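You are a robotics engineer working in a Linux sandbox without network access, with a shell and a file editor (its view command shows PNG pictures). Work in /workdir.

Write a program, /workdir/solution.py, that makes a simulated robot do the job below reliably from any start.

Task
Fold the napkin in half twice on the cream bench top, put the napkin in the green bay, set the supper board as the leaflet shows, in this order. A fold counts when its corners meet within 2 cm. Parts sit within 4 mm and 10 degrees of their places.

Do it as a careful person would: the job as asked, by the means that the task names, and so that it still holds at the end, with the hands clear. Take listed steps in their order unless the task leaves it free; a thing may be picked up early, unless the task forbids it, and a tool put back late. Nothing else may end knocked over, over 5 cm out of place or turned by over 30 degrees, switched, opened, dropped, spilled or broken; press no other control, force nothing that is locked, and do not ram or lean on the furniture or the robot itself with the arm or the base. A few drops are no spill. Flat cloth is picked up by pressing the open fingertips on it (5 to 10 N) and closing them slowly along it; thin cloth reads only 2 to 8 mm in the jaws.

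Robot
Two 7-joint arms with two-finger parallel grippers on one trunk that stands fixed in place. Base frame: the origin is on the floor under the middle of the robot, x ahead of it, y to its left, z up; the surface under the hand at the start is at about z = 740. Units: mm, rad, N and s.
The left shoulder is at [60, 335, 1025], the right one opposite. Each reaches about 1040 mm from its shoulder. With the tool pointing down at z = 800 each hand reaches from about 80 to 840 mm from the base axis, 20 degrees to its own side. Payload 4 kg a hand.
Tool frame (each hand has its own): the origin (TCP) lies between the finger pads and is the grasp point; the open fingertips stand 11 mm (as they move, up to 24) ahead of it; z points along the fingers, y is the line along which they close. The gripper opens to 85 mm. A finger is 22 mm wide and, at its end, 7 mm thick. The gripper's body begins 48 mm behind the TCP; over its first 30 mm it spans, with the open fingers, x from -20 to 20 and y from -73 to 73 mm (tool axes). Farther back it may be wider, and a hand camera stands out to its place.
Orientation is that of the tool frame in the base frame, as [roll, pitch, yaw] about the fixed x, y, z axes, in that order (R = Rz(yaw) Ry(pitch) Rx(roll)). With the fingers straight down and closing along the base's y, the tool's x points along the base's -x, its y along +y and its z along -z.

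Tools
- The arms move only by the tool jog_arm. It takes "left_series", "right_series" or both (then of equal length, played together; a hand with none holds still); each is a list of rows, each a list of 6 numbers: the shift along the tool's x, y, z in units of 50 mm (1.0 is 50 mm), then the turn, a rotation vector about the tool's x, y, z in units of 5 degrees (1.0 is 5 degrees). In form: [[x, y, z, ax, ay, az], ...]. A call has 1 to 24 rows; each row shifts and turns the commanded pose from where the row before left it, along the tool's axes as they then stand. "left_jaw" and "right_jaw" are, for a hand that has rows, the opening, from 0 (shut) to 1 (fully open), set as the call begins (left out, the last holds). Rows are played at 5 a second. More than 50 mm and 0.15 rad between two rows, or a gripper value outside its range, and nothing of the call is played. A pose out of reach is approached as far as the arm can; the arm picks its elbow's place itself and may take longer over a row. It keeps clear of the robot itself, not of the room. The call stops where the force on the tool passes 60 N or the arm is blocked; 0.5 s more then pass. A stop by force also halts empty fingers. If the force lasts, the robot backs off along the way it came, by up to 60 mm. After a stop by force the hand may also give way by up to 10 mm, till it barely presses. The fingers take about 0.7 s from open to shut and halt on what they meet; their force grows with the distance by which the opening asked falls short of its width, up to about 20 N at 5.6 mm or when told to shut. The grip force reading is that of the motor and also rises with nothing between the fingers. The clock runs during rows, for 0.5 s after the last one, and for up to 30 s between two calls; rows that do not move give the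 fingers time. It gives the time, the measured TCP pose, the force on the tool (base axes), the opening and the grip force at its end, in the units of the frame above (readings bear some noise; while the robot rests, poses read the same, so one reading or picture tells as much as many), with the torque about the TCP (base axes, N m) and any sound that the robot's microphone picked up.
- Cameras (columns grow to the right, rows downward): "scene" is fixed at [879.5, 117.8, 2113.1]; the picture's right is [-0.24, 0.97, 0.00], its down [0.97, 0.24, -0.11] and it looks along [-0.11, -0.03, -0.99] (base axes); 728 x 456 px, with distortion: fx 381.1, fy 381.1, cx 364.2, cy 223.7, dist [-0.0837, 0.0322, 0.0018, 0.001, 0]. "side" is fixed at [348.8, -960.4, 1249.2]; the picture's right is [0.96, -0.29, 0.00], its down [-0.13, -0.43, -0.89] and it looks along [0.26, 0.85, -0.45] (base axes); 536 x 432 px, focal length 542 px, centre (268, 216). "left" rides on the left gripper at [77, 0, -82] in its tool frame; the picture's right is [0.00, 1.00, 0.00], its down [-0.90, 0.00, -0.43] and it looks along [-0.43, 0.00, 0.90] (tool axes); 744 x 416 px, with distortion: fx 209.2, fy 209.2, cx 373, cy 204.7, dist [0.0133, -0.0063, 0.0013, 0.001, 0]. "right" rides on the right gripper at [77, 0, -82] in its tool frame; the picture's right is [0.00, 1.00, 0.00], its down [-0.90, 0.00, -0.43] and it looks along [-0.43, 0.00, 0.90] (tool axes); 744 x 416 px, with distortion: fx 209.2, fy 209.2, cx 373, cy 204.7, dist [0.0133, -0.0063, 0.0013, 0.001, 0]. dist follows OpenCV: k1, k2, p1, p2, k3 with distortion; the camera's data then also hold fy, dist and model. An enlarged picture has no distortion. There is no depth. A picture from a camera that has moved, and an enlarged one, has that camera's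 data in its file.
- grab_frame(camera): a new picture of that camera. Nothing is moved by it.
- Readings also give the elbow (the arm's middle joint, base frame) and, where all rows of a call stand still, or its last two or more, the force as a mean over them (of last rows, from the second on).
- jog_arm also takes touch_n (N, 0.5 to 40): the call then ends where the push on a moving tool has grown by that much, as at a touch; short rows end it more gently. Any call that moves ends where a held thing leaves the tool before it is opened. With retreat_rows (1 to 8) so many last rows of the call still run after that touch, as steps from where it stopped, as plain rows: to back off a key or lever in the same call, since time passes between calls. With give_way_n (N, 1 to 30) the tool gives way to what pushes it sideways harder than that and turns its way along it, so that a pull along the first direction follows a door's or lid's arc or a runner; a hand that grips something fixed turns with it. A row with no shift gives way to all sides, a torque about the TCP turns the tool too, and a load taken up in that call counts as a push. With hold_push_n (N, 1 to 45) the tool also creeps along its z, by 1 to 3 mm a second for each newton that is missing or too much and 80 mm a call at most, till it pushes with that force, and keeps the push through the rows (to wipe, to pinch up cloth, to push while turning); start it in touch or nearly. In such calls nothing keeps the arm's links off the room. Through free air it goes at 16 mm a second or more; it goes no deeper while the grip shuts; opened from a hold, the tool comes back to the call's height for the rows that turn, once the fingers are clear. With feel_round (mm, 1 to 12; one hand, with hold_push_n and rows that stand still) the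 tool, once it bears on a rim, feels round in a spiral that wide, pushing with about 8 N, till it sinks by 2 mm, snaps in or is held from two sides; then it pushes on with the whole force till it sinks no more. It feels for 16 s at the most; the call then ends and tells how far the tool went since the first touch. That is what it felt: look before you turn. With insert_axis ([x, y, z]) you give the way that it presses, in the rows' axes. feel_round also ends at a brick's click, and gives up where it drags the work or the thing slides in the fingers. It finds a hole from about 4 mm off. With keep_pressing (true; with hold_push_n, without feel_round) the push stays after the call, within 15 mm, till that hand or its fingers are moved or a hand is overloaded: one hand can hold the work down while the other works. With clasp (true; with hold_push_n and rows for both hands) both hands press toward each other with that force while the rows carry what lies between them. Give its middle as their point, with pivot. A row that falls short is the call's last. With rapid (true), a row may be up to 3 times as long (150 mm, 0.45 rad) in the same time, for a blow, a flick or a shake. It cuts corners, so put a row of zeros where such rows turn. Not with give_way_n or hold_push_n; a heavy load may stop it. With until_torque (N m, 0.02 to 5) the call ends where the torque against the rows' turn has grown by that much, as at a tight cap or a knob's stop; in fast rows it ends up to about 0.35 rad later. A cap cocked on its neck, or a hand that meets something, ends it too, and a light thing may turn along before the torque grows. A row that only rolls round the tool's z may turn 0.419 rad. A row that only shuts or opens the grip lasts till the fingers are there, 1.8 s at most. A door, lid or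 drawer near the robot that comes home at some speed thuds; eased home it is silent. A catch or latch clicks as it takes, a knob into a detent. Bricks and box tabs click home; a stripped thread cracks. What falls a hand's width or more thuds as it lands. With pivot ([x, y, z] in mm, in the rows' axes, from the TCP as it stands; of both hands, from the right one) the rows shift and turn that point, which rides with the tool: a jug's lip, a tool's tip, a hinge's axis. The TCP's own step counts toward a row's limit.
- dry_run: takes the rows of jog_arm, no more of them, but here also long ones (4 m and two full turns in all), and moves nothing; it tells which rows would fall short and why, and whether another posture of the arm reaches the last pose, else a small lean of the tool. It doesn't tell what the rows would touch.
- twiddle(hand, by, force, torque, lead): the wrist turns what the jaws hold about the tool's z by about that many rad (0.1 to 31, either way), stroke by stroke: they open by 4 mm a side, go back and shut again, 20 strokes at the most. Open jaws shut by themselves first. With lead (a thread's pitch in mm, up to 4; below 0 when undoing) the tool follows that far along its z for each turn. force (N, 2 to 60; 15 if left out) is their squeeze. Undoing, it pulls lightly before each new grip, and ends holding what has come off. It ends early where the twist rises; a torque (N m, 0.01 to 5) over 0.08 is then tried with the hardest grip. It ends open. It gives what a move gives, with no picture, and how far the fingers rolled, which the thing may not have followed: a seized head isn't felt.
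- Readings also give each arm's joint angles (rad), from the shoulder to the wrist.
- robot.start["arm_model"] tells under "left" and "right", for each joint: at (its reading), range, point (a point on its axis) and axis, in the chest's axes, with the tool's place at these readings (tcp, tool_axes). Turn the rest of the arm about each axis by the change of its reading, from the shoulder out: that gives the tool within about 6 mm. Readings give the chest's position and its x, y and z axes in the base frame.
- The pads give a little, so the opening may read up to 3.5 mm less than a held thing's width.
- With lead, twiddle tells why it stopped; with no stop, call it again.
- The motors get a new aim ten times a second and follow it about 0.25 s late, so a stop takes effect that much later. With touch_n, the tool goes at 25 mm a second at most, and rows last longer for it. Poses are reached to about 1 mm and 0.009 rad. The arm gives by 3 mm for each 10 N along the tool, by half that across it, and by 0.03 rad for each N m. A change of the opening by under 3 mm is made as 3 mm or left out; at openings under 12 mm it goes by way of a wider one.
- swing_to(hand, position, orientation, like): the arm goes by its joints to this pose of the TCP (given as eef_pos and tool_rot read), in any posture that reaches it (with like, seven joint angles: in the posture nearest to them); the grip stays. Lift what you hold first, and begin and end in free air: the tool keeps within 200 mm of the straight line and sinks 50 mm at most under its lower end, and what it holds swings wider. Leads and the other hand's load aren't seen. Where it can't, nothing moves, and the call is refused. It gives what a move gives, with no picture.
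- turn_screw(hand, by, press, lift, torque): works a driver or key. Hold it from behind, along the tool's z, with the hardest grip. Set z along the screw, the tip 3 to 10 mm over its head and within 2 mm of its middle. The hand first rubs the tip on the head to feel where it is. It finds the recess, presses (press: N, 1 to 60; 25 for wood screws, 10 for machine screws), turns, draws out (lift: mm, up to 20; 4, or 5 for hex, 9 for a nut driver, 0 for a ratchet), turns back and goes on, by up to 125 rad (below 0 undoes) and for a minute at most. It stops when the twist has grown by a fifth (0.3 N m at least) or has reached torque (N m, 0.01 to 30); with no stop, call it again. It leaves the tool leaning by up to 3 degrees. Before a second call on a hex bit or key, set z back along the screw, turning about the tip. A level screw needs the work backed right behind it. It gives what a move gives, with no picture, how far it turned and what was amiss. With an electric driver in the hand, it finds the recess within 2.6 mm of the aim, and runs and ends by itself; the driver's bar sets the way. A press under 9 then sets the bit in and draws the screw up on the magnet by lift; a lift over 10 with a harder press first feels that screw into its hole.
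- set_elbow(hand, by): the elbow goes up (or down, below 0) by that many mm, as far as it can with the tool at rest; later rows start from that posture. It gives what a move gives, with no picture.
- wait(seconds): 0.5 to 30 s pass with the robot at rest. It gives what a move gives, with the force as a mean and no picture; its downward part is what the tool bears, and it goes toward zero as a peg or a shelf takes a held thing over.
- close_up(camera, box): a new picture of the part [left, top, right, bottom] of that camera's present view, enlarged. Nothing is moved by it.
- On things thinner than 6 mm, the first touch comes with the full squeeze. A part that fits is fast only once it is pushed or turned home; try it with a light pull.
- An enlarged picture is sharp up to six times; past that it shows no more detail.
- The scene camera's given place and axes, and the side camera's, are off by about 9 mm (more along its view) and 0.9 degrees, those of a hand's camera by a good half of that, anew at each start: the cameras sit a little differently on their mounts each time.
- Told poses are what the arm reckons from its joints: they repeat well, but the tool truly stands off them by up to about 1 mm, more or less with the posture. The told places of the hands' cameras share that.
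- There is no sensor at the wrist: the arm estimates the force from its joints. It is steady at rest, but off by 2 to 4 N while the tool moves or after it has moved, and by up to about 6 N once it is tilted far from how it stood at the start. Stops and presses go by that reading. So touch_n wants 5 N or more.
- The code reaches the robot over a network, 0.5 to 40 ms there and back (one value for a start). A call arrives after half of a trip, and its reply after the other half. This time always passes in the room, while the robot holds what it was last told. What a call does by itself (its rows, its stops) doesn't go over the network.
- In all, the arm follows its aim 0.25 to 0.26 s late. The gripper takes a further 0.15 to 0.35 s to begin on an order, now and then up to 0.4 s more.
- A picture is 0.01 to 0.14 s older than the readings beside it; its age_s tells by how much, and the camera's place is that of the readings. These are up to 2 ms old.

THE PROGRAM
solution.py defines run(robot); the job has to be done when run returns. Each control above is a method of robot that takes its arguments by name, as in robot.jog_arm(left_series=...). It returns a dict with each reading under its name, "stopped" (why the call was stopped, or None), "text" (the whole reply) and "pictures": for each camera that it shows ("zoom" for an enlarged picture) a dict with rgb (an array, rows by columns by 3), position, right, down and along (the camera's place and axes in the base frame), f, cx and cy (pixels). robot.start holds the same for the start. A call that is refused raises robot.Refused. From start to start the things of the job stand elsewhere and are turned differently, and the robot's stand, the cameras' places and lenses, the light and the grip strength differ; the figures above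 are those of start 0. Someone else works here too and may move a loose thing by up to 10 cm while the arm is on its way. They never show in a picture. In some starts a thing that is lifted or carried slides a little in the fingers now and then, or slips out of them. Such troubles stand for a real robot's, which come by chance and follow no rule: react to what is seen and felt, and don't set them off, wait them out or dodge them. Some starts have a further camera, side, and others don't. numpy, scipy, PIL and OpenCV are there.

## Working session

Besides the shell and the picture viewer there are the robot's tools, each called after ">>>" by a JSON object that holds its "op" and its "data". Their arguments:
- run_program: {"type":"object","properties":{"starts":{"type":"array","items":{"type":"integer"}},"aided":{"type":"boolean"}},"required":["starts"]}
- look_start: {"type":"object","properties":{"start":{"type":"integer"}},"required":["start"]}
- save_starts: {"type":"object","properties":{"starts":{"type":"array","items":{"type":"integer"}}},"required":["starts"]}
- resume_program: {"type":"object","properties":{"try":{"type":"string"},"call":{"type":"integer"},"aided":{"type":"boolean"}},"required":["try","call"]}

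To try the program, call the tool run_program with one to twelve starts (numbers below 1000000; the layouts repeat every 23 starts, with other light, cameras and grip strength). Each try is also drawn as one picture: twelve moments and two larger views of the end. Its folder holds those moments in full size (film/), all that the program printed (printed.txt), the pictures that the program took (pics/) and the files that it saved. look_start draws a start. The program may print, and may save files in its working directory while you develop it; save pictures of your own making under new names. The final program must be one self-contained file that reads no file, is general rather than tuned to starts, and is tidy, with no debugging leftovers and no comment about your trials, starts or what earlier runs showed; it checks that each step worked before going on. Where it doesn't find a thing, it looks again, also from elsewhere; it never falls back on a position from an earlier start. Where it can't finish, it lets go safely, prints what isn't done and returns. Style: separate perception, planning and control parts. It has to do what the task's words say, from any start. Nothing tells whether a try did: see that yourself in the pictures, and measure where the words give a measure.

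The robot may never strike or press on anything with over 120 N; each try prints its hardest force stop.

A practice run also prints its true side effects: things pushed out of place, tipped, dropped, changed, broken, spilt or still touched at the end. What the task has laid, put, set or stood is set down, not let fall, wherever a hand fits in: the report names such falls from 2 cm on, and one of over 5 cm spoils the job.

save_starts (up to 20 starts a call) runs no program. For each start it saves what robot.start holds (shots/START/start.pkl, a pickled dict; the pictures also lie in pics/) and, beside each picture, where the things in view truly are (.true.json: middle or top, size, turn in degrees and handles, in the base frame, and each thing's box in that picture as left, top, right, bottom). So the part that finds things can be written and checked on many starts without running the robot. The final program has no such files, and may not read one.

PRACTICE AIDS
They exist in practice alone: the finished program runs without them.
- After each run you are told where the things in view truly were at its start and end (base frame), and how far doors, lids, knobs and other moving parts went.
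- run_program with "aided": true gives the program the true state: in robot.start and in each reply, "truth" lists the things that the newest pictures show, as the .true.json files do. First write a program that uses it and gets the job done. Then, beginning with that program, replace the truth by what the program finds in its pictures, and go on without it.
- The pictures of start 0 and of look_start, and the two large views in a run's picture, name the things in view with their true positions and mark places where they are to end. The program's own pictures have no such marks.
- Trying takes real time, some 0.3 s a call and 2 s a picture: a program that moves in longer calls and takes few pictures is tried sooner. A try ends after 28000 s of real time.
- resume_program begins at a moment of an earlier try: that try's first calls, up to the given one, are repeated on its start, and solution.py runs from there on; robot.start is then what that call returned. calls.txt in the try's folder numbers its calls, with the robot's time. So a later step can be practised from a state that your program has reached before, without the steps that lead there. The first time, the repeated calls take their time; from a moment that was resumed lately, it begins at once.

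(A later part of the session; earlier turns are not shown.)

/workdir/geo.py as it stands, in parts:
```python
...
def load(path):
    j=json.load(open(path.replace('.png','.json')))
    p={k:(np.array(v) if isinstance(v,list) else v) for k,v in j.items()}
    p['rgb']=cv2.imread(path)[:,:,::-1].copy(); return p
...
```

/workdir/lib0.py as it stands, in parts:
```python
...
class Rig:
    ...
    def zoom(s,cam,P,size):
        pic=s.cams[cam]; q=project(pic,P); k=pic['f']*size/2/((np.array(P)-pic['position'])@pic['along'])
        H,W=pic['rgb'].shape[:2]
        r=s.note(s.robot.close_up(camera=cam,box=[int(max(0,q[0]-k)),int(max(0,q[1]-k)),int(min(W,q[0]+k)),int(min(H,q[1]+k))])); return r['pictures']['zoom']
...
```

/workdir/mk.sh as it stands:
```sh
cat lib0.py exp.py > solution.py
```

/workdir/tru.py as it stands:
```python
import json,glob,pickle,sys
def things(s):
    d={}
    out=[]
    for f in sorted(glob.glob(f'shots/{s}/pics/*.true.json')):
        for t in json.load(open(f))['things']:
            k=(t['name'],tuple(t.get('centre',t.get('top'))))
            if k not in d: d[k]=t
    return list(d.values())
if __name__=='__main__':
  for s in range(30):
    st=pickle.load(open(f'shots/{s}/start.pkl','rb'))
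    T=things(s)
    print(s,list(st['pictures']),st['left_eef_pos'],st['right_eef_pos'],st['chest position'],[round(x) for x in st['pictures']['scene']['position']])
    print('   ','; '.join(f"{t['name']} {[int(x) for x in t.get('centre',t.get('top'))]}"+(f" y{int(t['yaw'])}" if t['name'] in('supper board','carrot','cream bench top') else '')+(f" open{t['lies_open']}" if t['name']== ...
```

View /workdir/v/m.png

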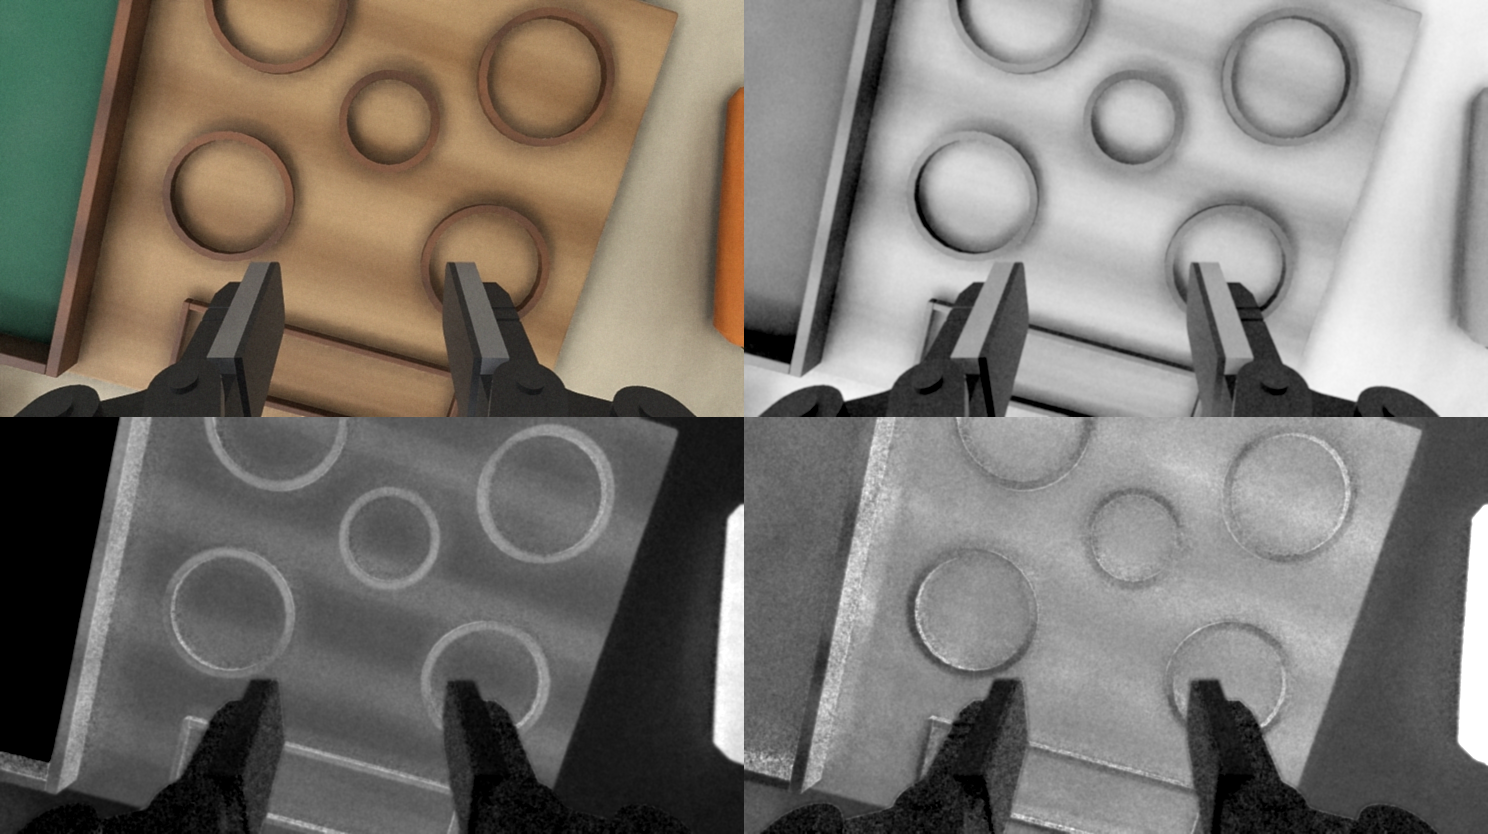

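```bash
cd /workdir; cat > t5.py <<'EOF'
import numpy as np, cv2, json, glob
from geo import load
from scipy.optimize import least_squares
from scipy.spatial.transform import Rotation as Rot
np.set_printoptions(precision=2,suppress=True,linewidth=200)
def rot(v): return Rot.from_rotvec(v).as_matrix()
class V:
    def __init__(s,p):
        s.p=p; A=np.array([p['right'],p['down'],p['along']]).T; s.A0=Rot.from_matrix(A).as_matrix(); s.c0=p['position']; s.f=p['f']; s.pp=np.array([p['cx'],p['cy']])
        im=cv2.GaussianBlur(p['rgb'].astype(np.float32)+6,(0,0),1.0); s.a=np.log(im[...,0]/im[...,1]); s.lum=im.mean(2); s.set(np.zeros(6))
    def set(s,m): s.c=s.c0+s.A0@m[:3]; s.A=s.A0@rot(m[3:6]/200)
    def proj(s,P):
        d=(P-s.c)@s.A; return s.pp+s.f*d[...,:2]/d[...,2:]
    def ground(s,q,z):
        r=np.c_[(q-s.pp)/s.f,np.ones(len(q))]@s.A.T; return s.c+r*((z-s.c[2])/r[:,2])[:,None]
names='ub vb uh vh uc vc up1 vp1 up2 vp2 rb rh rc rp w zr us vs ls ws wt zs bay ubay wall zw L W zb'.split()
G0=dict(ub=50,vb=70,uh=160,vh=70,uc=105,vc=37,up1=50,vp1=-10,up2=160,vp2=-10,rb=25,rh=24,rc=16.5,rp=24,w=3,zr=17,us=105,vs=-76,ls=59,ws=15.5,wt=3,zs=17,bay=97,ubay=-100,wall=5,zw=26,L=205,W=108,zb=11)
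def model(G):
    E=[]
    def circ(u,v,r,sg,zt,zb):
        t=np.linspace(0,2*np.pi,40,endpoint=False); n=np.c_[np.cos(t),np.sin(t)]; E.append(np.c_[[u,v]+r*n,n*sg,np.full(40,zt),np.full(40,zb)])
    def rect(u,v,a,b,sg,zt,zb,sides=(0,1,2,3),N=(12,12)):
        for k in sides:
            n=np.array([[1,0],[0,1],[-1,0],[0,-1]][k]); m=N[k%2]; t=np.linspace(-.85,.85,m)[:,None]*n[::-1]; E.append(np.c_[[u,v]+(n+t)*[a,b],np.tile(n*sg,(m,1)),np.full(m,zt),np.full(m,zb)])
    for u,v,r in(('ub','vb','rb'),('uh','vh','rh'),('uc','vc','rc'),('up1','vp1','rp'),('up2','vp2','rp')):
        circ(G[u],G[v],G[r],-1,G['zr'],12); circ(G[u],G[v],G[r]+G['w'],1,G['zr'],12)
    rect(G['us'],G['vs'],G['ls'],G['ws'],-1,G['zs'],12,N=(5,20)); rect(G['us'],G['vs'],G['ls']+G['wt'],G['ws']+G['wt'],1,G['zs'],12,N=(5,20))
    rect(G['ubay'],0,G['bay'],G['bay'],-1,G['zw'],12.3,N=(25,25)); rect(G['ubay'],0,G['bay']+G['wall'],G['bay']+G['wall'],1,G['zw'],12,(0,),N=(25,25))
    rect(0,0,G['L'],G['W'],1,G['zb'],.7,N=(25,45))
    return np.vstack(E)
def world(E,b,cam):
    R=rot([0,0,b[2]/200]); P=np.c_[E[:,:2],E[:,4]]@R.T+[b[0],b[1],740]; n=np.c_[E[:,2:4],0*E[:,0]]@R.T
    face=((cam-P)*n).sum(1)>0; P[face,2]=740+E[face,5]; return P,n
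def snap(v,P,n,reach):
    s=np.linspace(-reach,reach,31); q=v.proj(P[:,None]+n[:,None]*s[None,:,None]).astype(np.float32)
    a=cv2.remap(v.a,q[...,0],q[...,1],cv2.INTER_LINEAR,borderValue=np.nan); l=cv2.remap(v.lum,q[...,0],q[...,1],cv2.INTER_LINEAR)
    k=max(1,int(round(.6/(s[1]-s[0])))); d=a[:,:-2*k]-a[:,2*k:]; ok=np.isfinite(d).all(1); d=np.nan_to_num(d)
    i=d[:,1:-1].argmax(1)+1; r=np.arange(len(d)); y0,y1,y2=d[r,i-1],d[r,i],d[r,i+1]
    off=np.clip((y0-y2)/(2*(y0-2*y1+y2)-1e-9),-1,1); t=s[i+k]+off*(s[1]-s[0])
    ok&=(y1>.04)&(y1>=y0)&(y1>=y2)&(a.max(1)>.2)
    return v.proj(P+n*t[:,None]),ok
D=[]
for st in (0,1,7,15):
    L=json.load(open(f'runs/031_start{st}/log.json')); fs=sorted(glob.glob(f'runs/031_start{st}/pics/*zoom.png'))[:6]
    t=[t for t in L[0]['truth'] if t['name']=='supper board'][0]
    D.append(dict(v=[V(load(f)) for f in fs],b=np.array([*t['centre'][:2],np.radians(t['yaw'])*200]),m=np.zeros(6),L=L,t=t))
G=dict(G0)
def run(free,reach):
    global G
    E=model(G); M=[]
    for d in D:
        for v in d['v']:
            v.set(d['m']); P,n=world(E,d['b'],v.c); q,ok=snap(v,P,n,reach); M.append((d,v,q,ok))
    def res(x,split=False):
        g=dict(G); g.update(zip(free,x[9*len(D):])); E=model(g); out=[]
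        for d,v,q,ok in M:
            i=[id(e) for e in D].index(id(d)); m=x[9*i:9*i+6]; b=x[9*i+6:9*i+9]; v.set(m); P,n=world(E[ok],b,v.c0)
            out.append(((v.ground(q[ok],P[:,2])-P)*n).sum(1))
        return out if split else np.concatenate(out)
    x0=np.r_[np.concatenate([np.r_[d['m'],d['b']] for d in D]),[G[k] for k in free]]
    r=least_squares(res,x0,loss='cauchy',f_scale=reach/6,max_nfev=8)
    for i,d in enumerate(D): d['m']=r.x[9*i:9*i+6]; d['b']=r.x[9*i+6:9*i+9]
    G.update(zip(free,r.x[9*len(D):])); print(reach,len(r.fun),np.median(abs(r.fun)),[round(float(np.median(abs(e))),2) for e in res(r.x,True)])
    return M
if __name__=='__main__':
    for reach in (12,8,4,3): run([],reach)
    free=[k for k in names if k not in('ubay','bay')]
    for reach in (2.5,2,1.5): M=run(free,reach)
    print({k:round(float(v),1) for k,v in G.items()})
    for d in D: print(d['m'],d['b'][:2],np.degrees(d['b'][2]/200),d['t']['centre'],d['t']['yaw'])
    import pickle; pickle.dump([(d['m'],d['b']) for d in D],open('cal031.pkl','wb'))
EOF
time python3 t5.py
```

```text
12 12203 0.6784365278227309 [0.59, 0.6, 0.68, 0.82, 0.53, 0.51, 0.65, 0.67, 0.88, 0.75, 0.57, 0.54, 0.68, 0.9, 0.68, 1.1, 0.64, 0.66, 0.68, 0.62, 0.69, 0.9, 0.69, 0.61]
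8 10723 0.5603374925796688 [0.63, 0.54, 0.52, 0.72, 0.49, 0.46, 0.64, 0.56, 0.85, 0.57, 0.5, 0.49, 0.6, 0.62, 0.56, 0.86, 0.45, 0.45, 0.63, 0.45, 0.59, 0.69, 0.49, 0.42]
4 10481 0.5057617679454526 [0.57, 0.52, 0.47, 0.61, 0.47, 0.43, 0.56, 0.51, 0.7, 0.5, 0.45, 0.48, 0.52, 0.6, 0.51, 0.66, 0.41, 0.41, 0.6, 0.42, 0.52, 0.5, 0.43, 0.39]
3 10729 0.45100485067078866 [0.45, 0.44, 0.47, 0.5, 0.44, 0.41, 0.55, 0.47, 0.55, 0.41, 0.4, 0.46, 0.53, 0.53, 0.49, 0.48, 0.38, 0.38, 0.53, 0.39, 0.5, 0.37, 0.35, 0.32]
2.5 10813 0.16663411638261008 [0.23, 0.17, 0.14, 0.15, 0.18, 0.16, 0.27, 0.19, 0.22, 0.2, 0.17, 0.18, 0.26, 0.15, 0.15, 0.17, 0.13, 0.16, 0.18, 0.17, 0.11, 0.15, 0.12, 0.13]
2 11352 0.16533523543242978 [0.25, 0.16, 0.15, 0.15, 0.18, 0.17, 0.26, 0.2, 0.23, 0.18, 0.16, 0.16, 0.26, 0.17, 0.13, 0.16, 0.12, 0.14, 0.19, 0.16, 0.12, 0.17, 0.11, 0.13]
1.5 10557 0.15719835855430742 [0.2, 0.16, 0.14, 0.15, 0.16, 0.15, 0.26, 0.21, 0.25, 0.18, 0.14, 0.15, 0.25, 0.17, 0.12, 0.16, 0.1, 0.13, 0.16, 0.17, 0.11, 0.18, 0.11, 0.12]
{'ub': 50.7, 'vb': 68.2, 'uh': 160.9, 'vh': 68.2, 'uc': 105.8, 'vc': 35.2, 'up1': 50.6, 'vp1': -12.0, 'up2': 160.9, 'vp2': -12.0, 'rb': 24.4, 'rh': 23.4, 'rc': 16.9, 'rp': 23.4, 'w': 3.4, 'zr': 15.7, 'us': 105.8, 'vs': -78.2, 'ls': 60.2, 'ws': 15.6, 'wt': 2.9, 'zs': 15.5, 'bay': 97.0, 'ubay': -100.0, 'wall': 5.5, 'zw': 24.8, 'L': 206.0, 'W': 108.3, 'zb': 9.8}
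[ 3.91  4.    0.48  0.94 -1.34  0.66] [730.3  -39.54] -90.19604063509288 [730.0, -40.0, 753.0] -90.0
[ 1.54  4.34 -8.85  1.73 -0.85  0.94] [615.22 417.75] -45.26194443457492 [615.0, 417.0, 753.0] -45.0
[-0.86 -4.73 -1.24 -0.85 -0.17  0.36] [ 730.53 -239.82] -90.1048275092252 [730.0, -240.0, 753.0] -90.0
[ 2.43  2.1  13.14  1.4   0.11  1.3 ] [748.95 -19.95] 85.03581461609929 [748.0, -19.0, 753.0] 85.0
real	0m15.982s
user	0m19.051s
sys	0m0.371s
```

```bash
cd /workdir; cat > t6.py <<'EOF'
from t5 import *
import t5
t5.G.update(ub=50,vb=68,uh=160,vh=68,uc=105,vc=35,up1=50,vp1=-12,up2=160,vp2=-12,rb=24.4,rh=23.4,rc=16.9,rp=23.4,w=3.3,zr=16,us=105,vs=-78,ls=60,ws=15.6,zs=16,zb=10.5,wall=5.3)
for reach in (12,8,4,3): run([],reach)
for reach in (2.5,2): run('rb rh rc rp w zr ls ws wt zs bay ubay wall zw L W zb vs'.split(),reach)
print({k:round(float(v),2) for k,v in t5.G.items()})
for d in D:
    print(d['m'],d['b'][:2],np.degrees(d['b'][2]/200),d['t']['centre'],d['t']['yaw'])
    E=model(t5.G)
    for v,l in zip(d['v'],d['L']):
        v.set(d['m']); P,n=world(E,d['b'],v.c); q,ok=snap(v,P,n,2)
        def res(b): P,n=world(E[ok],b,v.c); return ((v.ground(q[ok],P[:,2])-P)*n).sum(1)
        r=least_squares(res,d['b'],loss='cauchy',f_scale=.3); print('    ',r.x-d['b'],ok.sum(),round(np.median(abs(r.fun)),2))
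import pickle; pickle.dump([(d['m'],d['b']) for d in D],open('cal031.pkl','wb'))
# fingers: picture rectified in the tool frame, plane x=+11
ims=[]
for d in D:
    row=[]
    for k in (3,4,5):
        v=d['v'][k]; l=d['L'][k]; v.set(d['m']); R=Rot.from_euler('xyz',l['r']).as_matrix()
        y=(np.arange(500)-250)*.22; z=32-np.arange(230)*.22
        P=np.stack([np.full((230,500),11.),np.tile(y,(230,1)),np.tile(z[:,None],(1,500))],-1)@R.T+l['p']
        q=v.proj(P).astype(np.float32); im=cv2.remap(v.p['rgb'],q[...,0],q[...,1],cv2.INTER_CUBIC)[:,:,::-1].copy()
        for s in(-1,1): x=int(round(250+s*l['w']/2/.22)); cv2.line(im,(x,0),(x,229),(0,0,255),1)
        zt=np.interp(l['w'],[0,12,25,42,64,85],[23.7,24.2,23.9,22,17.6,11]); cv2.line(im,(0,int((32-zt)/.22)),(499,int((32-zt)/.22)),(0,255,0),1); row.append(im)
    ims.append(np.hstack(row))
cv2.imwrite('v/m.png',np.vstack(ims))
EOF
time python3 t6.py | tail -30
```

```text
2 11243 0.15694656107831947 [0.19, 0.15, 0.14, 0.15, 0.19, 0.14, 0.21, 0.22, 0.2, 0.17, 0.16, 0.16, 0.22, 0.16, 0.13, 0.17, 0.11, 0.14, 0.16, 0.16, 0.12, 0.18, 0.12, 0.12]
{'ub': 50.0, 'vb': 68.0, 'uh': 160.0, 'vh': 68.0, 'uc': 105.0, 'vc': 35.0, 'up1': 50.0, 'vp1': -12.0, 'up2': 160.0, 'vp2': -12.0, 'rb': 24.33, 'rh': 23.28, 'rc': 16.83, 'rp': 23.34, 'w': 3.43, 'zr': 15.62, 'us': 105.0, 'vs': -78.05, 'ls': 60.01, 'ws': 15.5, 'wt': 2.98, 'zs': 15.39, 'bay': 96.38, 'ubay': -100.13, 'wall': 5.84, 'zw': 24.28, 'L': 205.0, 'W': 108.01, 'zb': 9.75}
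[ 3.72  4.01  1.11  0.98 -1.19  0.8 ] [730.39 -40.32] -90.2227609432219 [730.0, -40.0, 753.0] -90.0
     [-0.06  0.05  0.17] 393 0.19
     [ 0.1   0.12 -0.1 ] 482 0.15
     [ 0.08 -0.08 -0.09] 507 0.14
     [-0.13 -0.1   0.12] 463 0.14
     [-0.04  0.2  -0.08] 423 0.13
     [ 0.01 -0.14 -0.02] 422 0.13
[ 1.55  4.43 -8.2   1.82 -0.85  0.95] [615.8  417.21] -45.26136273351907 [615.0, 417.0, 753.0] -45.0
     [ 0.08 -0.17  0.18] 407 0.17
     [0.09 0.2  0.09] 508 0.13
     [-0.21  0.06 -0.15] 510 0.16
     [-0.12  0.19 -0.06] 514 0.13
     [ 0.14 -0.15 -0.07] 404 0.11
     [ 0.06 -0.16 -0.03] 429 0.1
[-1.13 -4.66 -0.57 -0.8   0.04  0.39] [ 730.56 -240.6 ] -90.09860599148793 [730.0, -240.0, 753.0] -90.0
     [-0.02  0.05  0.13] 497 0.2
     [0.06 0.04 0.03] 558 0.15
     [ 0.08 -0.1  -0.1 ] 547 0.12
     [-0.04 -0.09 -0.08] 464 0.15
     [0.02 0.02 0.03] 394 0.12
     [-0.09  0.09 -0.07] 415 0.11
[ 2.57  2.12 13.76  1.44 -0.01  1.25] [749.05 -19.19] 85.06114966335423 [748.0, -19.0, 753.0] 85.0
     [-0.   -0.04  0.04] 469 0.16
     [ 0.24 -0.02  0.02] 535 0.12
     [-0.12  0.03 -0.12] 591 0.1
     [0.02 0.1  0.1 ] 470 0.18
     [-0.01  0.01  0.06] 428 0.12
     [-0.14 -0.07 -0.05] 400 0.1
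real	0m9.951s
user	0m12.752s
sys	0m0.207s
```

View /workdir/v/m.png

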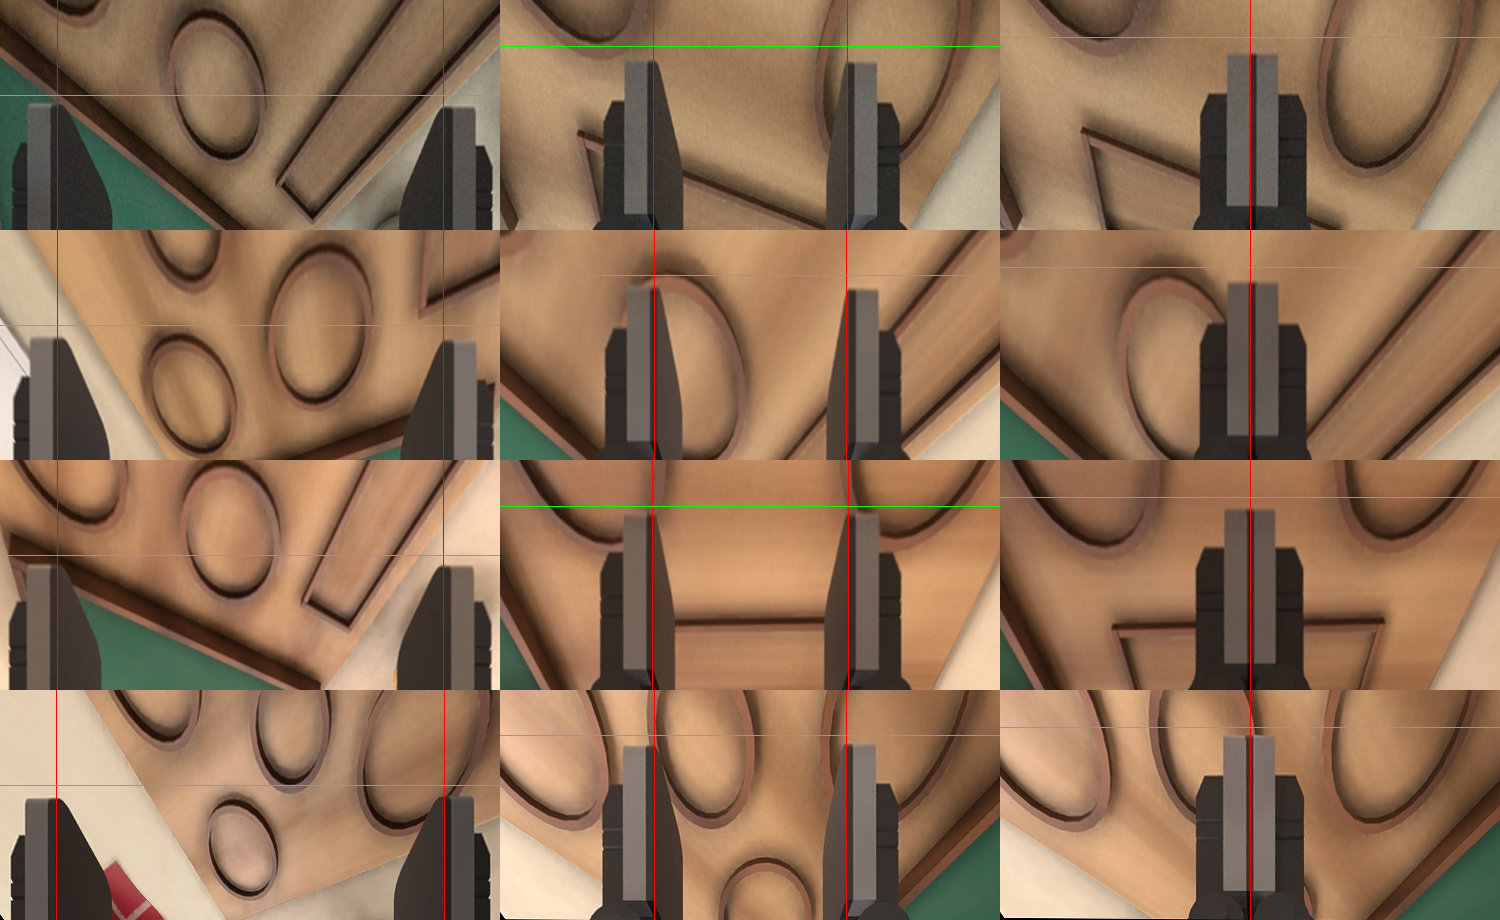

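```bash
cd /workdir
cat > src/1_geometry.py <<'EOF'
"""Folds a napkin twice, lays it in the green bay and sets the supper board.

Parts of this file: geometry, knowledge of the things, perception, planning, control, the job.
Lengths are in mm and angles in rad. Heights named z count from the floor, others from the bench.
"""
from dataclasses import dataclass, replace

import cv2
import numpy as np
from scipy.optimize import least_squares
from scipy.spatial.transform import Rotation

# ======================================================================================
# Geometry
# ======================================================================================

TOP = 740.0
UP = np.array([0.0, 0.0, 1.0])
HANDS = ("left", "right")


class Failure(Exception):
    """A step could not be done."""


def rot(vector):
    return Rotation.from_rotvec(vector).as_matrix()


def rotvec(matrix):
    return Rotation.from_matrix(matrix).as_rotvec()


def spin(angle):
    return rot(UP * angle)


def norm(vector):
    return float(np.linalg.norm(vector))


def unit(vector):
    return np.asarray(vector, float) / max(norm(vector), 1e-9)


def wrap(angle, period=2 * np.pi):
    return (angle + period / 2) % period - period / 2


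def bearing(vector):
    return float(np.arctan2(vector[1], vector[0]))


def toward(angle):
    return np.array([np.cos(angle), np.sin(angle), 0.0])


def flat(vector):
    return np.array([vector[0], vector[1], 0.0])


def above(point, height=0.0):
    """The point at this height over the bench top."""
    return np.array([point[0], point[1], TOP + height])


@dataclass
class Pose:
    """A place and a set of axes (as columns)."""
    p: np.ndarray
    R: np.ndarray

    @staticmethod
    def level(point, yaw, height=0.0):
        return Pose(above(point, height), spin(yaw))

    @property
    def yaw(self):
        return bearing(self.R[:, 0])

    def out(self, local):
        return np.asarray(local, float) @ self.R.T + self.p

    def into(self, points):
        return (np.asarray(points, float) - self.p) @ self.R

    def __matmul__(self, other):
        return Pose(self.out(other.p), self.R @ other.R)

    def inverse(self):
        return Pose(-self.p @ self.R, self.R.T)

    def moved(self, shift):
        return Pose(self.p + shift, self.R)

    def raised(self, height):
        return self.moved(UP * height)

    def blend(self, other, share):
        return Pose(self.p + share * (other.p - self.p),
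                    self.R @ rot(share * rotvec(self.R.T @ other.R)))


def lathe(profile, count=48):
    """Points on a solid of revolution about z, from its (radius, height) profile."""
    angle = np.linspace(0, 2 * np.pi, count, endpoint=False)
    return np.vstack([np.c_[r * np.cos(angle), r * np.sin(angle), np.full(count, h)]
                      for r, h in profile])


EOF
cat > src/2_things.py <<'EOF'
# ======================================================================================
# Knowledge of the things
# ======================================================================================

BENCH_SIZE = (690.0, 1190.0)
BENCH_COLOUR = (0.09, 0.13)

# The board's x runs from the bay to the seats, its y away from the carrot's slot.
BOARD_HALF = (205.0, 108.0)
DECK = 12.0
RIM = 4.0
BAY_MIDDLE = (-100.0, 0.0, DECK)
BAY_HALF = 96.5
BAY_WALL = 26.0
SEAT_RINGS = ((50, 68, 24.3), (160, 68, 23.3), (105, 35, 16.8), (50, -12, 23.3), (160, -12, 23.3))
SLOT = (105, -78, 60.0, 15.5)
SOCKET_FLOOR = 16.0
SOCKET_TOP = 34.0


@dataclass(frozen=True, eq=False)
class Kind:
    """A sort of loose part. Its frame stands on the surface under it, with z up."""
    name: str
    colour: str
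    patch: np.ndarray       # points whose outline is that of the patch of this colour
    fill: tuple             # least and greatest share of that outline which has the colour
    radius: float
    height: float
    grip_width: float = 0.0
    grip_height: float = 0.0    # how far down the fingertips go
    period: float = 0.0         # the turn after which it looks the same; 0 if any turn will do
    star: tuple = ()            # radius and height at which its stars show that turn


def carrot_points():
    """The carrot on its side, pointing along x, about the middle of its length."""
    points = lathe(((7.0, -52.5), (13.0, -46.5), (4.5, 51.5), (2.5, 54.5)))
    return points[:, [2, 0, 1]] @ rot([0, 0.0865, 0]).T + [0, 0, 9.0]


CLEMENTINE = Kind("clementine", "orange",
                  lathe([(24.5 * np.cos(t), 20 + 20 * np.sin(t)) for t in np.linspace(-1.4, 1.4, 15)]),
                  (0.75, 1.1), 24.5, 40, 49, 11)
PIE = Kind("mince pie", "mincemeat", lathe(((21.0, 21.5),)), (0.3, 0.75), 27.5, 23, 55, 8,
           2 * np.pi / 5, (14.5, 23))
CARROT = Kind("carrot", "orange", carrot_points(), (0.75, 1.1), 13, 26, 21, 4, 2 * np.pi)
HOLDER = Kind("candle holder", "gold", lathe(((22.5, 0), (22.5, 4), (12, SOCKET_TOP))),
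              (0.5, 1.1), 22.5, SOCKET_TOP, 24, 14)
CANDLE = Kind("candle", "green", lathe(((8, 0), (8, 46), (2.5, 52))), (0.75, 1.1), 8, 58, 16, 25)
RING = Kind("candle ring", "red", lathe(((16, 0), (16, 9))), (0.4, 0.86), 16, 9, 32, 1.5,
            np.pi / 3, (12.3, 9))
BOTTLE = Kind("milk bottle", "red", lathe(((15.5, 81), (15.5, 92))), (0.88, 1.1), 23.5, 92, 31, 74)
REST = Kind("candle rest", "brown", lathe(((20, 0), (20, 16))), (0.6, 1.1), 20, 16)
KINDS = (CLEMENTINE, PIE, CARROT, HOLDER, CANDLE, RING, BOTTLE, REST)

# The leaflet's steps: a part, its seat on the board, and how deep it sinks into that seat.
LEAFLET = ((CLEMENTINE, (105, 35, DECK), RIM),
           (PIE, (50, -12, DECK), RIM),
           (PIE, (160, -12, DECK), RIM),
           (CARROT, (105, -78, DECK), RIM),
           (HOLDER, (160, 68, DECK), RIM),
           (CANDLE, (160, 68, DECK + SOCKET_FLOOR), SOCKET_TOP - SOCKET_FLOOR),
           (RING, (160, 68, DECK + SOCKET_TOP), SOCKET_FLOOR + CANDLE.height - SOCKET_TOP),
           (BOTTLE, (50, 68, DECK), RIM))


@dataclass(eq=False)
class Part:
    kind: Kind
    pose: Pose
    misfit: float = 0.0


EOF
cat > src/3_perception.py <<'EOF'
# ======================================================================================
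# Perception
# ======================================================================================

LEVER = 200.0   # turns are fitted as arcs at this radius, so that all unknowns are in mm


class View:
    """An undistorted picture, with its camera's place corrected and its colour cast removed."""

    def __init__(self, picture, mount, tint):
        axes = np.array([picture[key] for key in ("right", "down", "along")]).T
        self.told = Pose(np.array(picture["position"], float), rot(rotvec(axes)))
        self.f = picture["f"]
        self.centre = np.array([picture["cx"], picture["cy"]])
        self.rgb = np.asarray(picture["rgb"], np.float32)
        soft = cv2.GaussianBlur(self.rgb + 6, (0, 0), 1.0)
        self.red = np.log(soft[..., 0] / soft[..., 1]) - np.float32(tint[0])
        self.yellow = np.log(soft[..., 1] / soft[..., 2]) - np.float32(tint[1])
        self.light = np.log(soft.mean(2))
        self.remount(mount)

    def remount(self, mount):
        self.eye = self.told @ Pose(mount[:3], rot(mount[3:6] / LEVER))

    def project(self, points):
        local = self.eye.into(points)
        return self.centre + self.f * local[..., :2] / np.maximum(local[..., 2:], 1.0)

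    def rays(self, pixels):
        pixels = np.asarray(pixels, float)
        ones = np.ones(pixels.shape[:-1] + (1,))
        return np.concatenate([(pixels - self.centre) / self.f, ones], -1) @ self.eye.R.T

    def ground(self, pixels, z):
        """Where the rays of these pixels pass the height z."""
        rays = self.rays(pixels)
        reach = (z - self.eye.p[2]) / np.minimum(rays[..., 2], -0.05)
        return self.eye.p + rays * reach[..., None]

    def pixel_size(self, point):
        return self.eye.into(point)[2] / self.f

    def sample(self, image, points):
        """The image at a two-dimensional array of points; nan outside the picture."""
        pixels = np.clip(self.project(points), -9, 9999).astype(np.float32)
        return cv2.remap(np.asarray(image, np.float32), pixels[..., 0], pixels[..., 1],
                         cv2.INTER_LINEAR, borderValue=np.nan)

    def mask(self, colour):
        red, yellow = self.red, self.yellow
        if colour == "orange":
            mask = (red > 0.4) & (yellow > 0.42) & (yellow < 2.1 * red)
        elif colour == "gold":
            mask = (yellow > 0.55) & (yellow > 2.3 * red) & (red > 0)
        elif colour == "green":
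            mask = red < -0.2
        elif colour == "red":
            mask = (red > 0.55) & (yellow < 0.25)
        elif colour == "mincemeat":
            mask = (red > 0.13) & (red < 0.55) & (yellow < 0.55 * red + 0.02)
        else:
            mask = (red > 0.25) & (red < 0.55) & (yellow > 0.3 * red) & (yellow < 0.9 * red)
        return mask.astype(np.uint8)


def grid(frame, half_x, half_y, step):
    """Points on a frame's xy plane; the first index runs along x, the second along y."""
    xs, ys = (np.arange(-half + step / 2, half, step) for half in (half_x, half_y))
    x, y = np.meshgrid(xs, ys, indexing="ij")
    return frame.out(np.dstack([x, y, np.zeros_like(x)]))


def disc(diameter):
    size = 2 * int(diameter / 2) + 1
    return cv2.getStructuringElement(cv2.MORPH_ELLIPSE, (size, size))


# ---------------------------------------------------------------- bench and board

def find_board(view):
    """The rough pose of the board from its square green bay, or None."""
    best, best_area = None, 0.8 * (2 * BAY_HALF) ** 2
    for contour in cv2.findContours(view.mask("green"), cv2.RETR_EXTERNAL, cv2.CHAIN_APPROX_NONE)[0]:
        outline = view.ground(contour[:, 0], TOP + DECK + 5)[:, :2].astype(np.float32)
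        middle, sides, degrees = cv2.minAreaRect(outline)
        area = cv2.contourArea(outline)
        if area > best_area and max(abs(side - 2 * BAY_HALF) for side in sides) < 22:
            best, best_area = (middle, np.radians(degrees)), area
    if best is None:
        return None

    def wood(yaw):
        points = grid(Pose.level(above(best[0]) + 205 * toward(yaw), yaw, DECK), 90, 90, 10)
        red, yellow = view.sample(view.red, points), view.sample(view.yellow, points)
        return np.mean((red > 0.15) & (red < 0.5) & (yellow > 0.19))

    yaw = max(best[1] + np.arange(4) * np.pi / 2, key=wood)
    if wood(yaw) < 0.45:
        return None
    return Pose.level(above(best[0]) - BAY_MIDDLE[0] * toward(yaw), yaw)


def bench_colour(view, board):
    """The usual colour round the board, which is that of the bench top."""
    points = grid(board, 380, 260, 8)
    local = np.abs(board.into(points))
    outside = (local[..., 0] > BOARD_HALF[0] + 20) | (local[..., 1] > BOARD_HALF[1] + 20)
    red, yellow, light = (view.sample(image, points)[outside]
                          for image in (view.red, view.yellow, view.light))
    usable = light > np.nanmedian(light) - 0.25
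    colours = np.c_[red[usable], yellow[usable]]
    colour = np.median(colours, 0)
    for reach in (0.08, 0.04, 0.03):
        near = np.abs(colours - colour).max(1) < reach
        colour = colours[near].mean(0) if near.any() else colour
    return colour


def find_bench(view, board):
    """The bench's frame: x points away from the robot across the top, y along it."""
    red, yellow = bench_colour(view, board)
    cream = ((np.abs(cv2.GaussianBlur(view.red, (0, 0), 1.2) - red) < 0.045)
             & (np.abs(cv2.GaussianBlur(view.yellow, (0, 0), 1.2) - yellow) < 0.05))

    def best_at(yaw, step):
        points = grid(Pose.level(board.p, yaw), 700, 1150, step)
        votes = np.nan_to_num(view.sample(cream, points) - 0.5)
        votes[np.all(np.abs(board.into(points)[..., :2]) < BOARD_HALF, -1)] = 0.5
        size = tuple(int(round(side / step)) for side in BENCH_SIZE[::-1])
        score = cv2.boxFilter(votes, -1, size, borderType=cv2.BORDER_CONSTANT)
        index = np.unravel_index(np.argmax(score), score.shape)
        shift = [-step / 2 * (1 - count % 2) for count in size[::-1]] + [0]
        return score[index], Pose.level(points[index] + spin(yaw) @ shift, yaw)

    yaws = bearing(board.p) + np.radians(np.arange(-90, 90, 3))
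    rough = max((best_at(yaw, 15) for yaw in yaws), key=lambda found: found[0])[1]
    yaws = rough.yaw + np.radians(np.arange(-3, 3.1, 0.5))
    return max((best_at(yaw, 5) for yaw in yaws), key=lambda found: found[0])[1]


def board_edges():
    """Rows of x, y, outward normal, upper and lower height along the board's upright faces."""
    rows = []

    def circle(x, y, radius, sign):
        for normal in lathe(((1, 0),), 40)[:, :2]:
            rows.append([*([x, y] + radius * normal), *(sign * normal), DECK + RIM - 0.4, DECK])

    def box(x, y, half, sign, upper, lower, sides=((1, 0), (0, 1), (-1, 0), (0, -1))):
        for normal in np.array(sides):
            count = int(np.abs(normal[::-1]) @ half / 3.5)
            for along in np.linspace(-0.85, 0.85, count):
                rows.append([*([x, y] + (normal + along * normal[::-1]) * half),
                             *(sign * normal), upper, lower])

    for x, y, radius in SEAT_RINGS:
        circle(x, y, radius, -1)
        circle(x, y, radius + 3.4, 1)
    box(*SLOT[:2], np.array(SLOT[2:]), -1, DECK + RIM - 0.5, DECK)
    box(*SLOT[:2], np.array(SLOT[2:]) + 3, 1, DECK + RIM - 0.5, DECK)
    box(*BAY_MIDDLE[:2], np.full(2, BAY_HALF), -1, BAY_WALL - 1.5, DECK)
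    box(*BAY_MIDDLE[:2], np.full(2, BAY_HALF + 5.7), 1, BAY_WALL - 1.5, DECK, ((1, 0),))
    box(0, 0, np.array(BOARD_HALF), 1, DECK - 2, 0.7)
    return np.array(rows)


BOARD_EDGES = board_edges()


def edge_points(view, board, edges):
    """Where these faces end against the paler surface beside them, and their normals."""
    points = board.out(edges[:, [0, 1, 4]])
    normals = np.c_[edges[:, 2:4], np.zeros(len(edges))] @ board.R.T
    facing = ((view.told.p - points) * normals).sum(1) > 0
    points[facing, 2] = TOP + edges[facing, 5]
    return points, normals


def snap_edges(view, board, reach):
    """The board's edges that show within reach of where they should, and their pixels."""
    points, normals = edge_points(view, board, BOARD_EDGES)
    steps, step = np.linspace(-reach, reach, 31, retstep=True)
    profile = view.sample(view.red, points[:, None] + normals[:, None] * steps[:, None])
    half = max(1, int(round(0.6 / step)))
    drop = np.nan_to_num(profile[:, :-2 * half] - profile[:, 2 * half:])
    index = drop[:, 1:-1].argmax(1) + 1
    before, peak, after = (drop[np.arange(len(drop)), index + k] for k in (-1, 0, 1))
    fine = np.clip((before - after) / (2 * (before - 2 * peak + after) - 1e-9), -1, 1)
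    found = (np.isfinite(profile).all(1) & (peak > 0.04) & (peak >= np.maximum(before, after))
             & (profile.max(1) > 0.2) & (profile.max(1) < 0.6))
    pixels = view.project(points + normals * (steps[index + half] + fine * step)[:, None])
    return BOARD_EDGES[found], pixels[found]


def fit_board(views, board, mount, reaches, free_board=True, free_mount=False):
    """Fits the board's pose, the camera's mount, or both to the edges in these views.

    Returns the board, the mount and how many edge points agree with them.
    """
    state = np.r_[board.p[:2], board.yaw * LEVER, mount]
    free = np.r_[[free_board] * 3, [free_mount] * 6]
    agree = 0

    def apply(values):
        state[free] = values
        for view in views:
            view.remount(state[3:])
        return Pose.level(state[:2], state[2] / LEVER)

    def misses(values, matches):
        pose, out = apply(values), []
        for view, (edges, pixels) in zip(views, matches):
            points, normals = edge_points(view, pose, edges)
            out.append(((view.ground(pixels, points[:, 2]) - points) * normals).sum(1))
        return np.concatenate(out)

    for reach in reaches:
        board = apply(state[free])
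        matches = [snap_edges(view, board, reach) for view in views]
        if sum(len(edges) for edges, _ in matches) < 40:
            return board, state[3:], 0
        fit = least_squares(misses, state[free], args=(matches,), loss="cauchy",
                            f_scale=reach / 6, max_nfev=10)
        board, agree = apply(fit.x), int(np.sum(np.abs(fit.fun) < 0.5))
    return board, state[3:], agree


# ---------------------------------------------------------------- loose parts

COMPASS = lathe(((1, 0),), 48)[:, :2]


@dataclass
class Blob:
    """A patch of one colour: how far it extends each way, in pixels."""
    extent: np.ndarray
    middle: np.ndarray
    area: float
    fill: float


def blobs(view, colour):
    """The whole patches of a colour in a view."""
    mask = view.mask(colour)
    pixel = (view.eye.p[2] - TOP) / view.f
    mask = cv2.morphologyEx(mask, cv2.MORPH_OPEN, disc(min(5, 1.2 / pixel)))
    joined = cv2.morphologyEx(mask, cv2.MORPH_CLOSE, disc(4 / pixel + 1))
    found = []
    for contour in cv2.findContours(joined, cv2.RETR_EXTERNAL, cv2.CHAIN_APPROX_SIMPLE)[0]:
        hull = cv2.convexHull(contour)
        left, top, width, height = cv2.boundingRect(hull)
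        whole = left > 0 and top > 0 and left + width < mask.shape[1] and top + height < mask.shape[0]
        if not whole or cv2.contourArea(hull) * pixel ** 2 < 100:
            continue
        inside = cv2.fillConvexPoly(np.zeros_like(mask), hull, 1) > 0
        moments = cv2.moments(hull)
        found.append(Blob((hull[:, 0] @ COMPASS.T).max(0) + 0.5,
                          np.array([moments["m10"], moments["m01"]]) / moments["m00"],
                          moments["m00"], float(mask[inside].mean())))
    return found


def outline_misses(view, kind, pose, blob):
    """How far the part's patch would stand out beyond the blob each way, in mm."""
    points = pose.out(kind.patch)
    extent = (view.project(points) @ COMPASS.T).max(0)
    return (extent - blob.extent) * view.pixel_size(points.mean(0))


def fit_resting(view, kind, blob, height):
    """The part that stands at this height and best explains the blob."""
    middle = kind.patch.mean(0)
    start = view.ground(blob.middle, TOP + height + middle[2])
    if kind is CARROT:
        widths = blob.extent + np.roll(blob.extent, len(COMPASS) // 2)
        ahead = view.ground(blob.middle + 9 * COMPASS[np.argmax(widths)], start[2])
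        yaws = bearing(ahead - start) + np.array([0, np.pi])
    else:
        yaws = [0.0]

    def misses(values, yaw):
        pose = Pose.level(values[:2], yaw + values[2] / LEVER * (kind is CARROT), height)
        return np.r_[outline_misses(view, kind, pose, blob) - values[3], 1e-3 * values[2]]

    fits = [(least_squares(misses, [*start[:2], 0, 0], args=(yaw,), loss="soft_l1", f_scale=0.3,
                           max_nfev=15), yaw) for yaw in yaws]
    fit, yaw = min(fits, key=lambda pair: pair[0].cost)
    pose = Pose.level(fit.x[:2], yaw + fit.x[2] / LEVER * (kind is CARROT), height)
    return Part(kind, pose, float(np.mean(np.abs(fit.fun)) + 0.6 * abs(fit.x[3])))


def star_turn(view, kind, pose):
    """The turn of a starred part about its z that its stars show, and how clearly they do."""
    radius, height = kind.star
    circles = lathe([(radius + offset, height) for offset in (-1, 0, 1)], 120).reshape(3, 120, 3)
    level = view.sample(view.yellow, pose.out(circles)).mean(0)
    count = round(2 * np.pi / kind.period)
    wave = np.nan_to_num(level - np.nanmean(level)) @ np.exp(2j * np.pi * count * np.arange(120) / 120)
    return np.angle(wave) / count, abs(wave) / 60


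def find_parts(view, kinds, height=0.0):
    """The parts of these kinds that stand upright at this height in a view."""
    found = []
    for kind in kinds:
        for blob in blobs(view, kind.colour):
            if not kind.fill[0] <= blob.fill <= kind.fill[1]:
                continue
            spot = view.ground(blob.middle, TOP + height + kind.patch[:, 2].mean())
            model = view.project(Pose.level(spot, 0, height).out(kind.patch)).astype(np.float32)
            if not 0.5 < blob.area / max(cv2.contourArea(cv2.convexHull(model)), 1) < 1.8:
                continue
            part = fit_resting(view, kind, blob, height)
            if kind.star:
                turn, clarity = star_turn(view, kind, part.pose)
                part.pose = Pose.level(part.pose.p, turn, height)
                if clarity < 0.08:
                    continue
            if part.misfit < 1.2 + view.pixel_size(spot):
                found.append(part)
    return found


EOF
cat > dev_load.py <<'EOF'
import glob, json, pickle, cv2, numpy as np
src=''.join(open(f).read() for f in sorted(glob.glob('/workdir/src/[1-9]*.py')))
exec(compile(src,'all','exec'))
np.set_printoptions(precision=2,suppress=True,linewidth=200)
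def pic(path):
    j=json.load(open(path.replace('.png','.json'))); j['rgb']=cv2.imread(path)[:,:,::-1].copy(); return j
def undist(p):
    if 'dist' not in p: return p
    K=np.array([[p['f'],0,p['cx']],[0,p.get('fy',p['f']),p['cy']],[0,0,1]]); q=dict(p); q['rgb']=cv2.undistort(p['rgb'],K,np.array(p['dist'],float)); q.pop('dist'); return q
EOF
cat > t7.py <<'EOF'
from dev_load import *
from tru import things
import time
for s in range(30):
    T={t['name']:t for t in things(s)}; bay=T['green bay']; tb=Pose.level(np.array(bay['top'])+100*toward(np.radians(bay['yaw'])),np.radians(bay['yaw'])); out=[s]
    for cam in ('scene','left','right'):
        v=View(undist(pic(f'shots/{s}/pics/000_{cam}.png')),np.zeros(6),(0,0)); b=find_board(v)
        out.append(None if b is None else (int(norm(b.p-tb.p)),int(np.degrees(wrap(b.yaw-tb.yaw)))))
        if cam=='scene':
            bb=b or tb; t=time.time(); B=find_bench(v,bb); B=Pose.level(B.p+(tb.p-bb.p),B.yaw); t0=T['cream bench top']; TB=Pose.level(t0['top'],np.radians(t0['yaw']+90))
            out.append((TB.into(B.out([-345,350,0]))-[-345,350,0])[:2].round().tolist()); out.append(round(np.degrees(wrap(B.yaw-TB.yaw)),1))
    print(*out)
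EOF
python3 t7.py
```

```text
0 (13, 0) [3.0, 9.0] 0.3 None None
1 (11, 0) [3.0, -6.0] 0.3 (5, 0) None
2 (9, 0) [4.0, 7.0] -0.4 None None
3 (21, 0) [4.0, 2.0] -0.5 None None
4 (18, 0) [8.0, 1.0] -0.4 None None
5 (13, 0) [-2.0, 11.0] -0.3 (4, 0) None
6 (35, 0) [2.0, 11.0] -0.2 None None
7 (23, 0) [5.0, 7.0] -0.5 None None
8 (12, 0) [-4.0, 8.0] 0.4 None None
9 (12, 0) [-0.0, -2.0] 0.6 None None
10 (13, 0) [5.0, 9.0] -0.4 None (5, 0)
11 (7, 0) [3.0, 4.0] 0.2 None None
12 (10, 0) [-5.0, -3.0] 0.6 None None
13 (20, 0) [-4.0, -2.0] 0.4 None None
14 (8, 0) [4.0, 14.0] -0.9 None None
15 (11, 0) [3.0, -7.0] 0.5 None (4, 0)
16 (10, 0) [5.0, -0.0] 0.0 None None
17 (18, 0) [-1.0, -1.0] 0.2 None None
18 (9, 0) [4.0, 2.0] -0.5 None None
19 (37, 0) [11.0, 6.0] -1.2 (6, 0) None
20 None [0.0, -4.0] -0.0 (3, 0) (14, 0)
21 (10, 0) [9.0, 9.0] -1.0 None None
22 (27, 0) [4.0, 5.0] 0.1 None None
23 (20, 0) [8.0, 1.0] -0.4 None None
24 (15, 0) [-3.0, 1.0] -0.1 (9, 0) None
25 (27, 0) [-8.0, 11.0] 0.9 None None
26 (6, 0) [1.0, 5.0] -0.1 None None
27 (17, 0) [7.0, 3.0] -0.8 None None
28 (5, 0) [-1.0, 4.0] 0.1 None (2, 0)
29 (29, 0) [8.0, 1.0] -0.4 None None
```

```bash
cd /workdir; cat > t8.py <<'EOF'
from dev_load import *
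from tru import things
import time
cal=dict(zip((0,1,7,15),pickle.load(open('cal031.pkl','rb'))))
for s,pat in [(0,'031_start0/pics/004'),(1,'031_start1/pics/004'),(7,'031_start7/pics/004'),(15,'031_start15/pics/004'),(0,'029_start0/pics/0[1-4]?'),(0,'031_start0/pics/0[3-5]?')]:
    m,b=cal[s]; board=Pose.level(b[:2],b[2]/200); T=things(s)
    v=View(pic(f'runs/031_start{s}/pics/004_zoom.png'),m,(0,0)); tint=bench_colour(v,board)-BENCH_COLOUR; print('tint',tint)
    for f in sorted(glob.glob(f'runs/{pat}_zoom.png')):
        v=View(pic(f),m,tint); t=time.time(); P=find_parts(v,KINDS); o=[]
        for p in P:
            c=[t for t in T if t['name']==p.kind.name]; c=min(c,key=lambda t:norm(above(t['centre'])-p.pose.p)); e=p.pose.p-above(c['centre'])
            o.append(f"{p.kind.name[-6:]} {e[0]:.1f},{e[1]:.1f}"+(f" y{np.degrees(wrap(p.pose.yaw-np.radians(c['yaw']),p.kind.period)):.0f}" if p.kind.period else '')+f" m{p.misfit:.1f}")
        print(f[5:-9],'|'.join(o))
EOF
python3 t8.py
```

```text
tint [-0.04  0.  ]
031_start0/pics/004 entine 1.1,0.4 m0.8|carrot -1.6,-0.4 y-1 m0.7|e ring 1.9,-0.4 y-0 m0.9
tint [0.02 0.03]
031_start1/pics/004 entine 1.1,0.5 m0.9
tint [0.06 0.05]
031_start7/pics/004 carrot -1.3,0.2 y-1 m0.8|candle 0.1,-1.2 m1.6
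tint [0.02 0.02]
031_start15/pics/004 
tint [-0.04  0.  ]
029_start0/pics/010 carrot -1.4,-0.5 y-1 m0.6
029_start0/pics/014 
029_start0/pics/017 bottle 0.1,-0.5 m0.5
029_start0/pics/021 
029_start0/pics/024 
029_start0/pics/027 ce pie -1.0,-0.8 y17 m0.4
029_start0/pics/031 ce pie -0.8,-0.3 y18 m0.4|e rest -0.6,-0.6 m0.6
029_start0/pics/034 
029_start0/pics/038 e ring 0.2,-0.5 y-0 m0.3
029_start0/pics/041 
029_start0/pics/045 e rest -0.7,-0.6 m0.9
tint [-0.04  0.  ]
031_start0/pics/031 holder 0.1,-0.0 m0.4|e ring -0.4,-0.4 y-1 m0.3
031_start0/pics/034 entine -1.4,-0.1 m0.5
031_start0/pics/038 ce pie 1.6,1.1 y17 m0.3
031_start0/pics/041 ce pie 1.8,0.8 y18 m0.3
031_start0/pics/045 candle 0.4,0.8 m0.6
031_start0/pics/048 e ring -0.5,-0.2 y-0 m0.2
031_start0/pics/052 
```

```bash
cd /workdir; cat > t9.py <<'EOF'
from dev_load import *
import sys
COL=dict(orange=(0,128,255),gold=(0,255,255),green=(0,255,0),red=(0,0,255),mincemeat=(255,0,255),brown=(30,60,120))
def show(v):
    m=np.zeros(v.rgb.shape,np.uint8)
    for c in COL: m[v.mask(c)>0]=COL[c]
    return np.hstack([v.rgb.astype(np.uint8)[:,:,::-1],m])
if __name__=='__main__':
    ims=[]
    for f,t in [('029_start0/pics/021',(-.04,0)),('029_start0/pics/034',(-.04,0)),('031_start1/pics/004',(.02,.03)),('031_start7/pics/004',(.06,.05))]:
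        ims.append(show(View(pic(f'runs/{f}_zoom.png'),np.zeros(6),t)))
    cv2.imwrite('v/m.png',np.vstack(ims))
EOF
python3 t9.py
```

```text
(no output)
```

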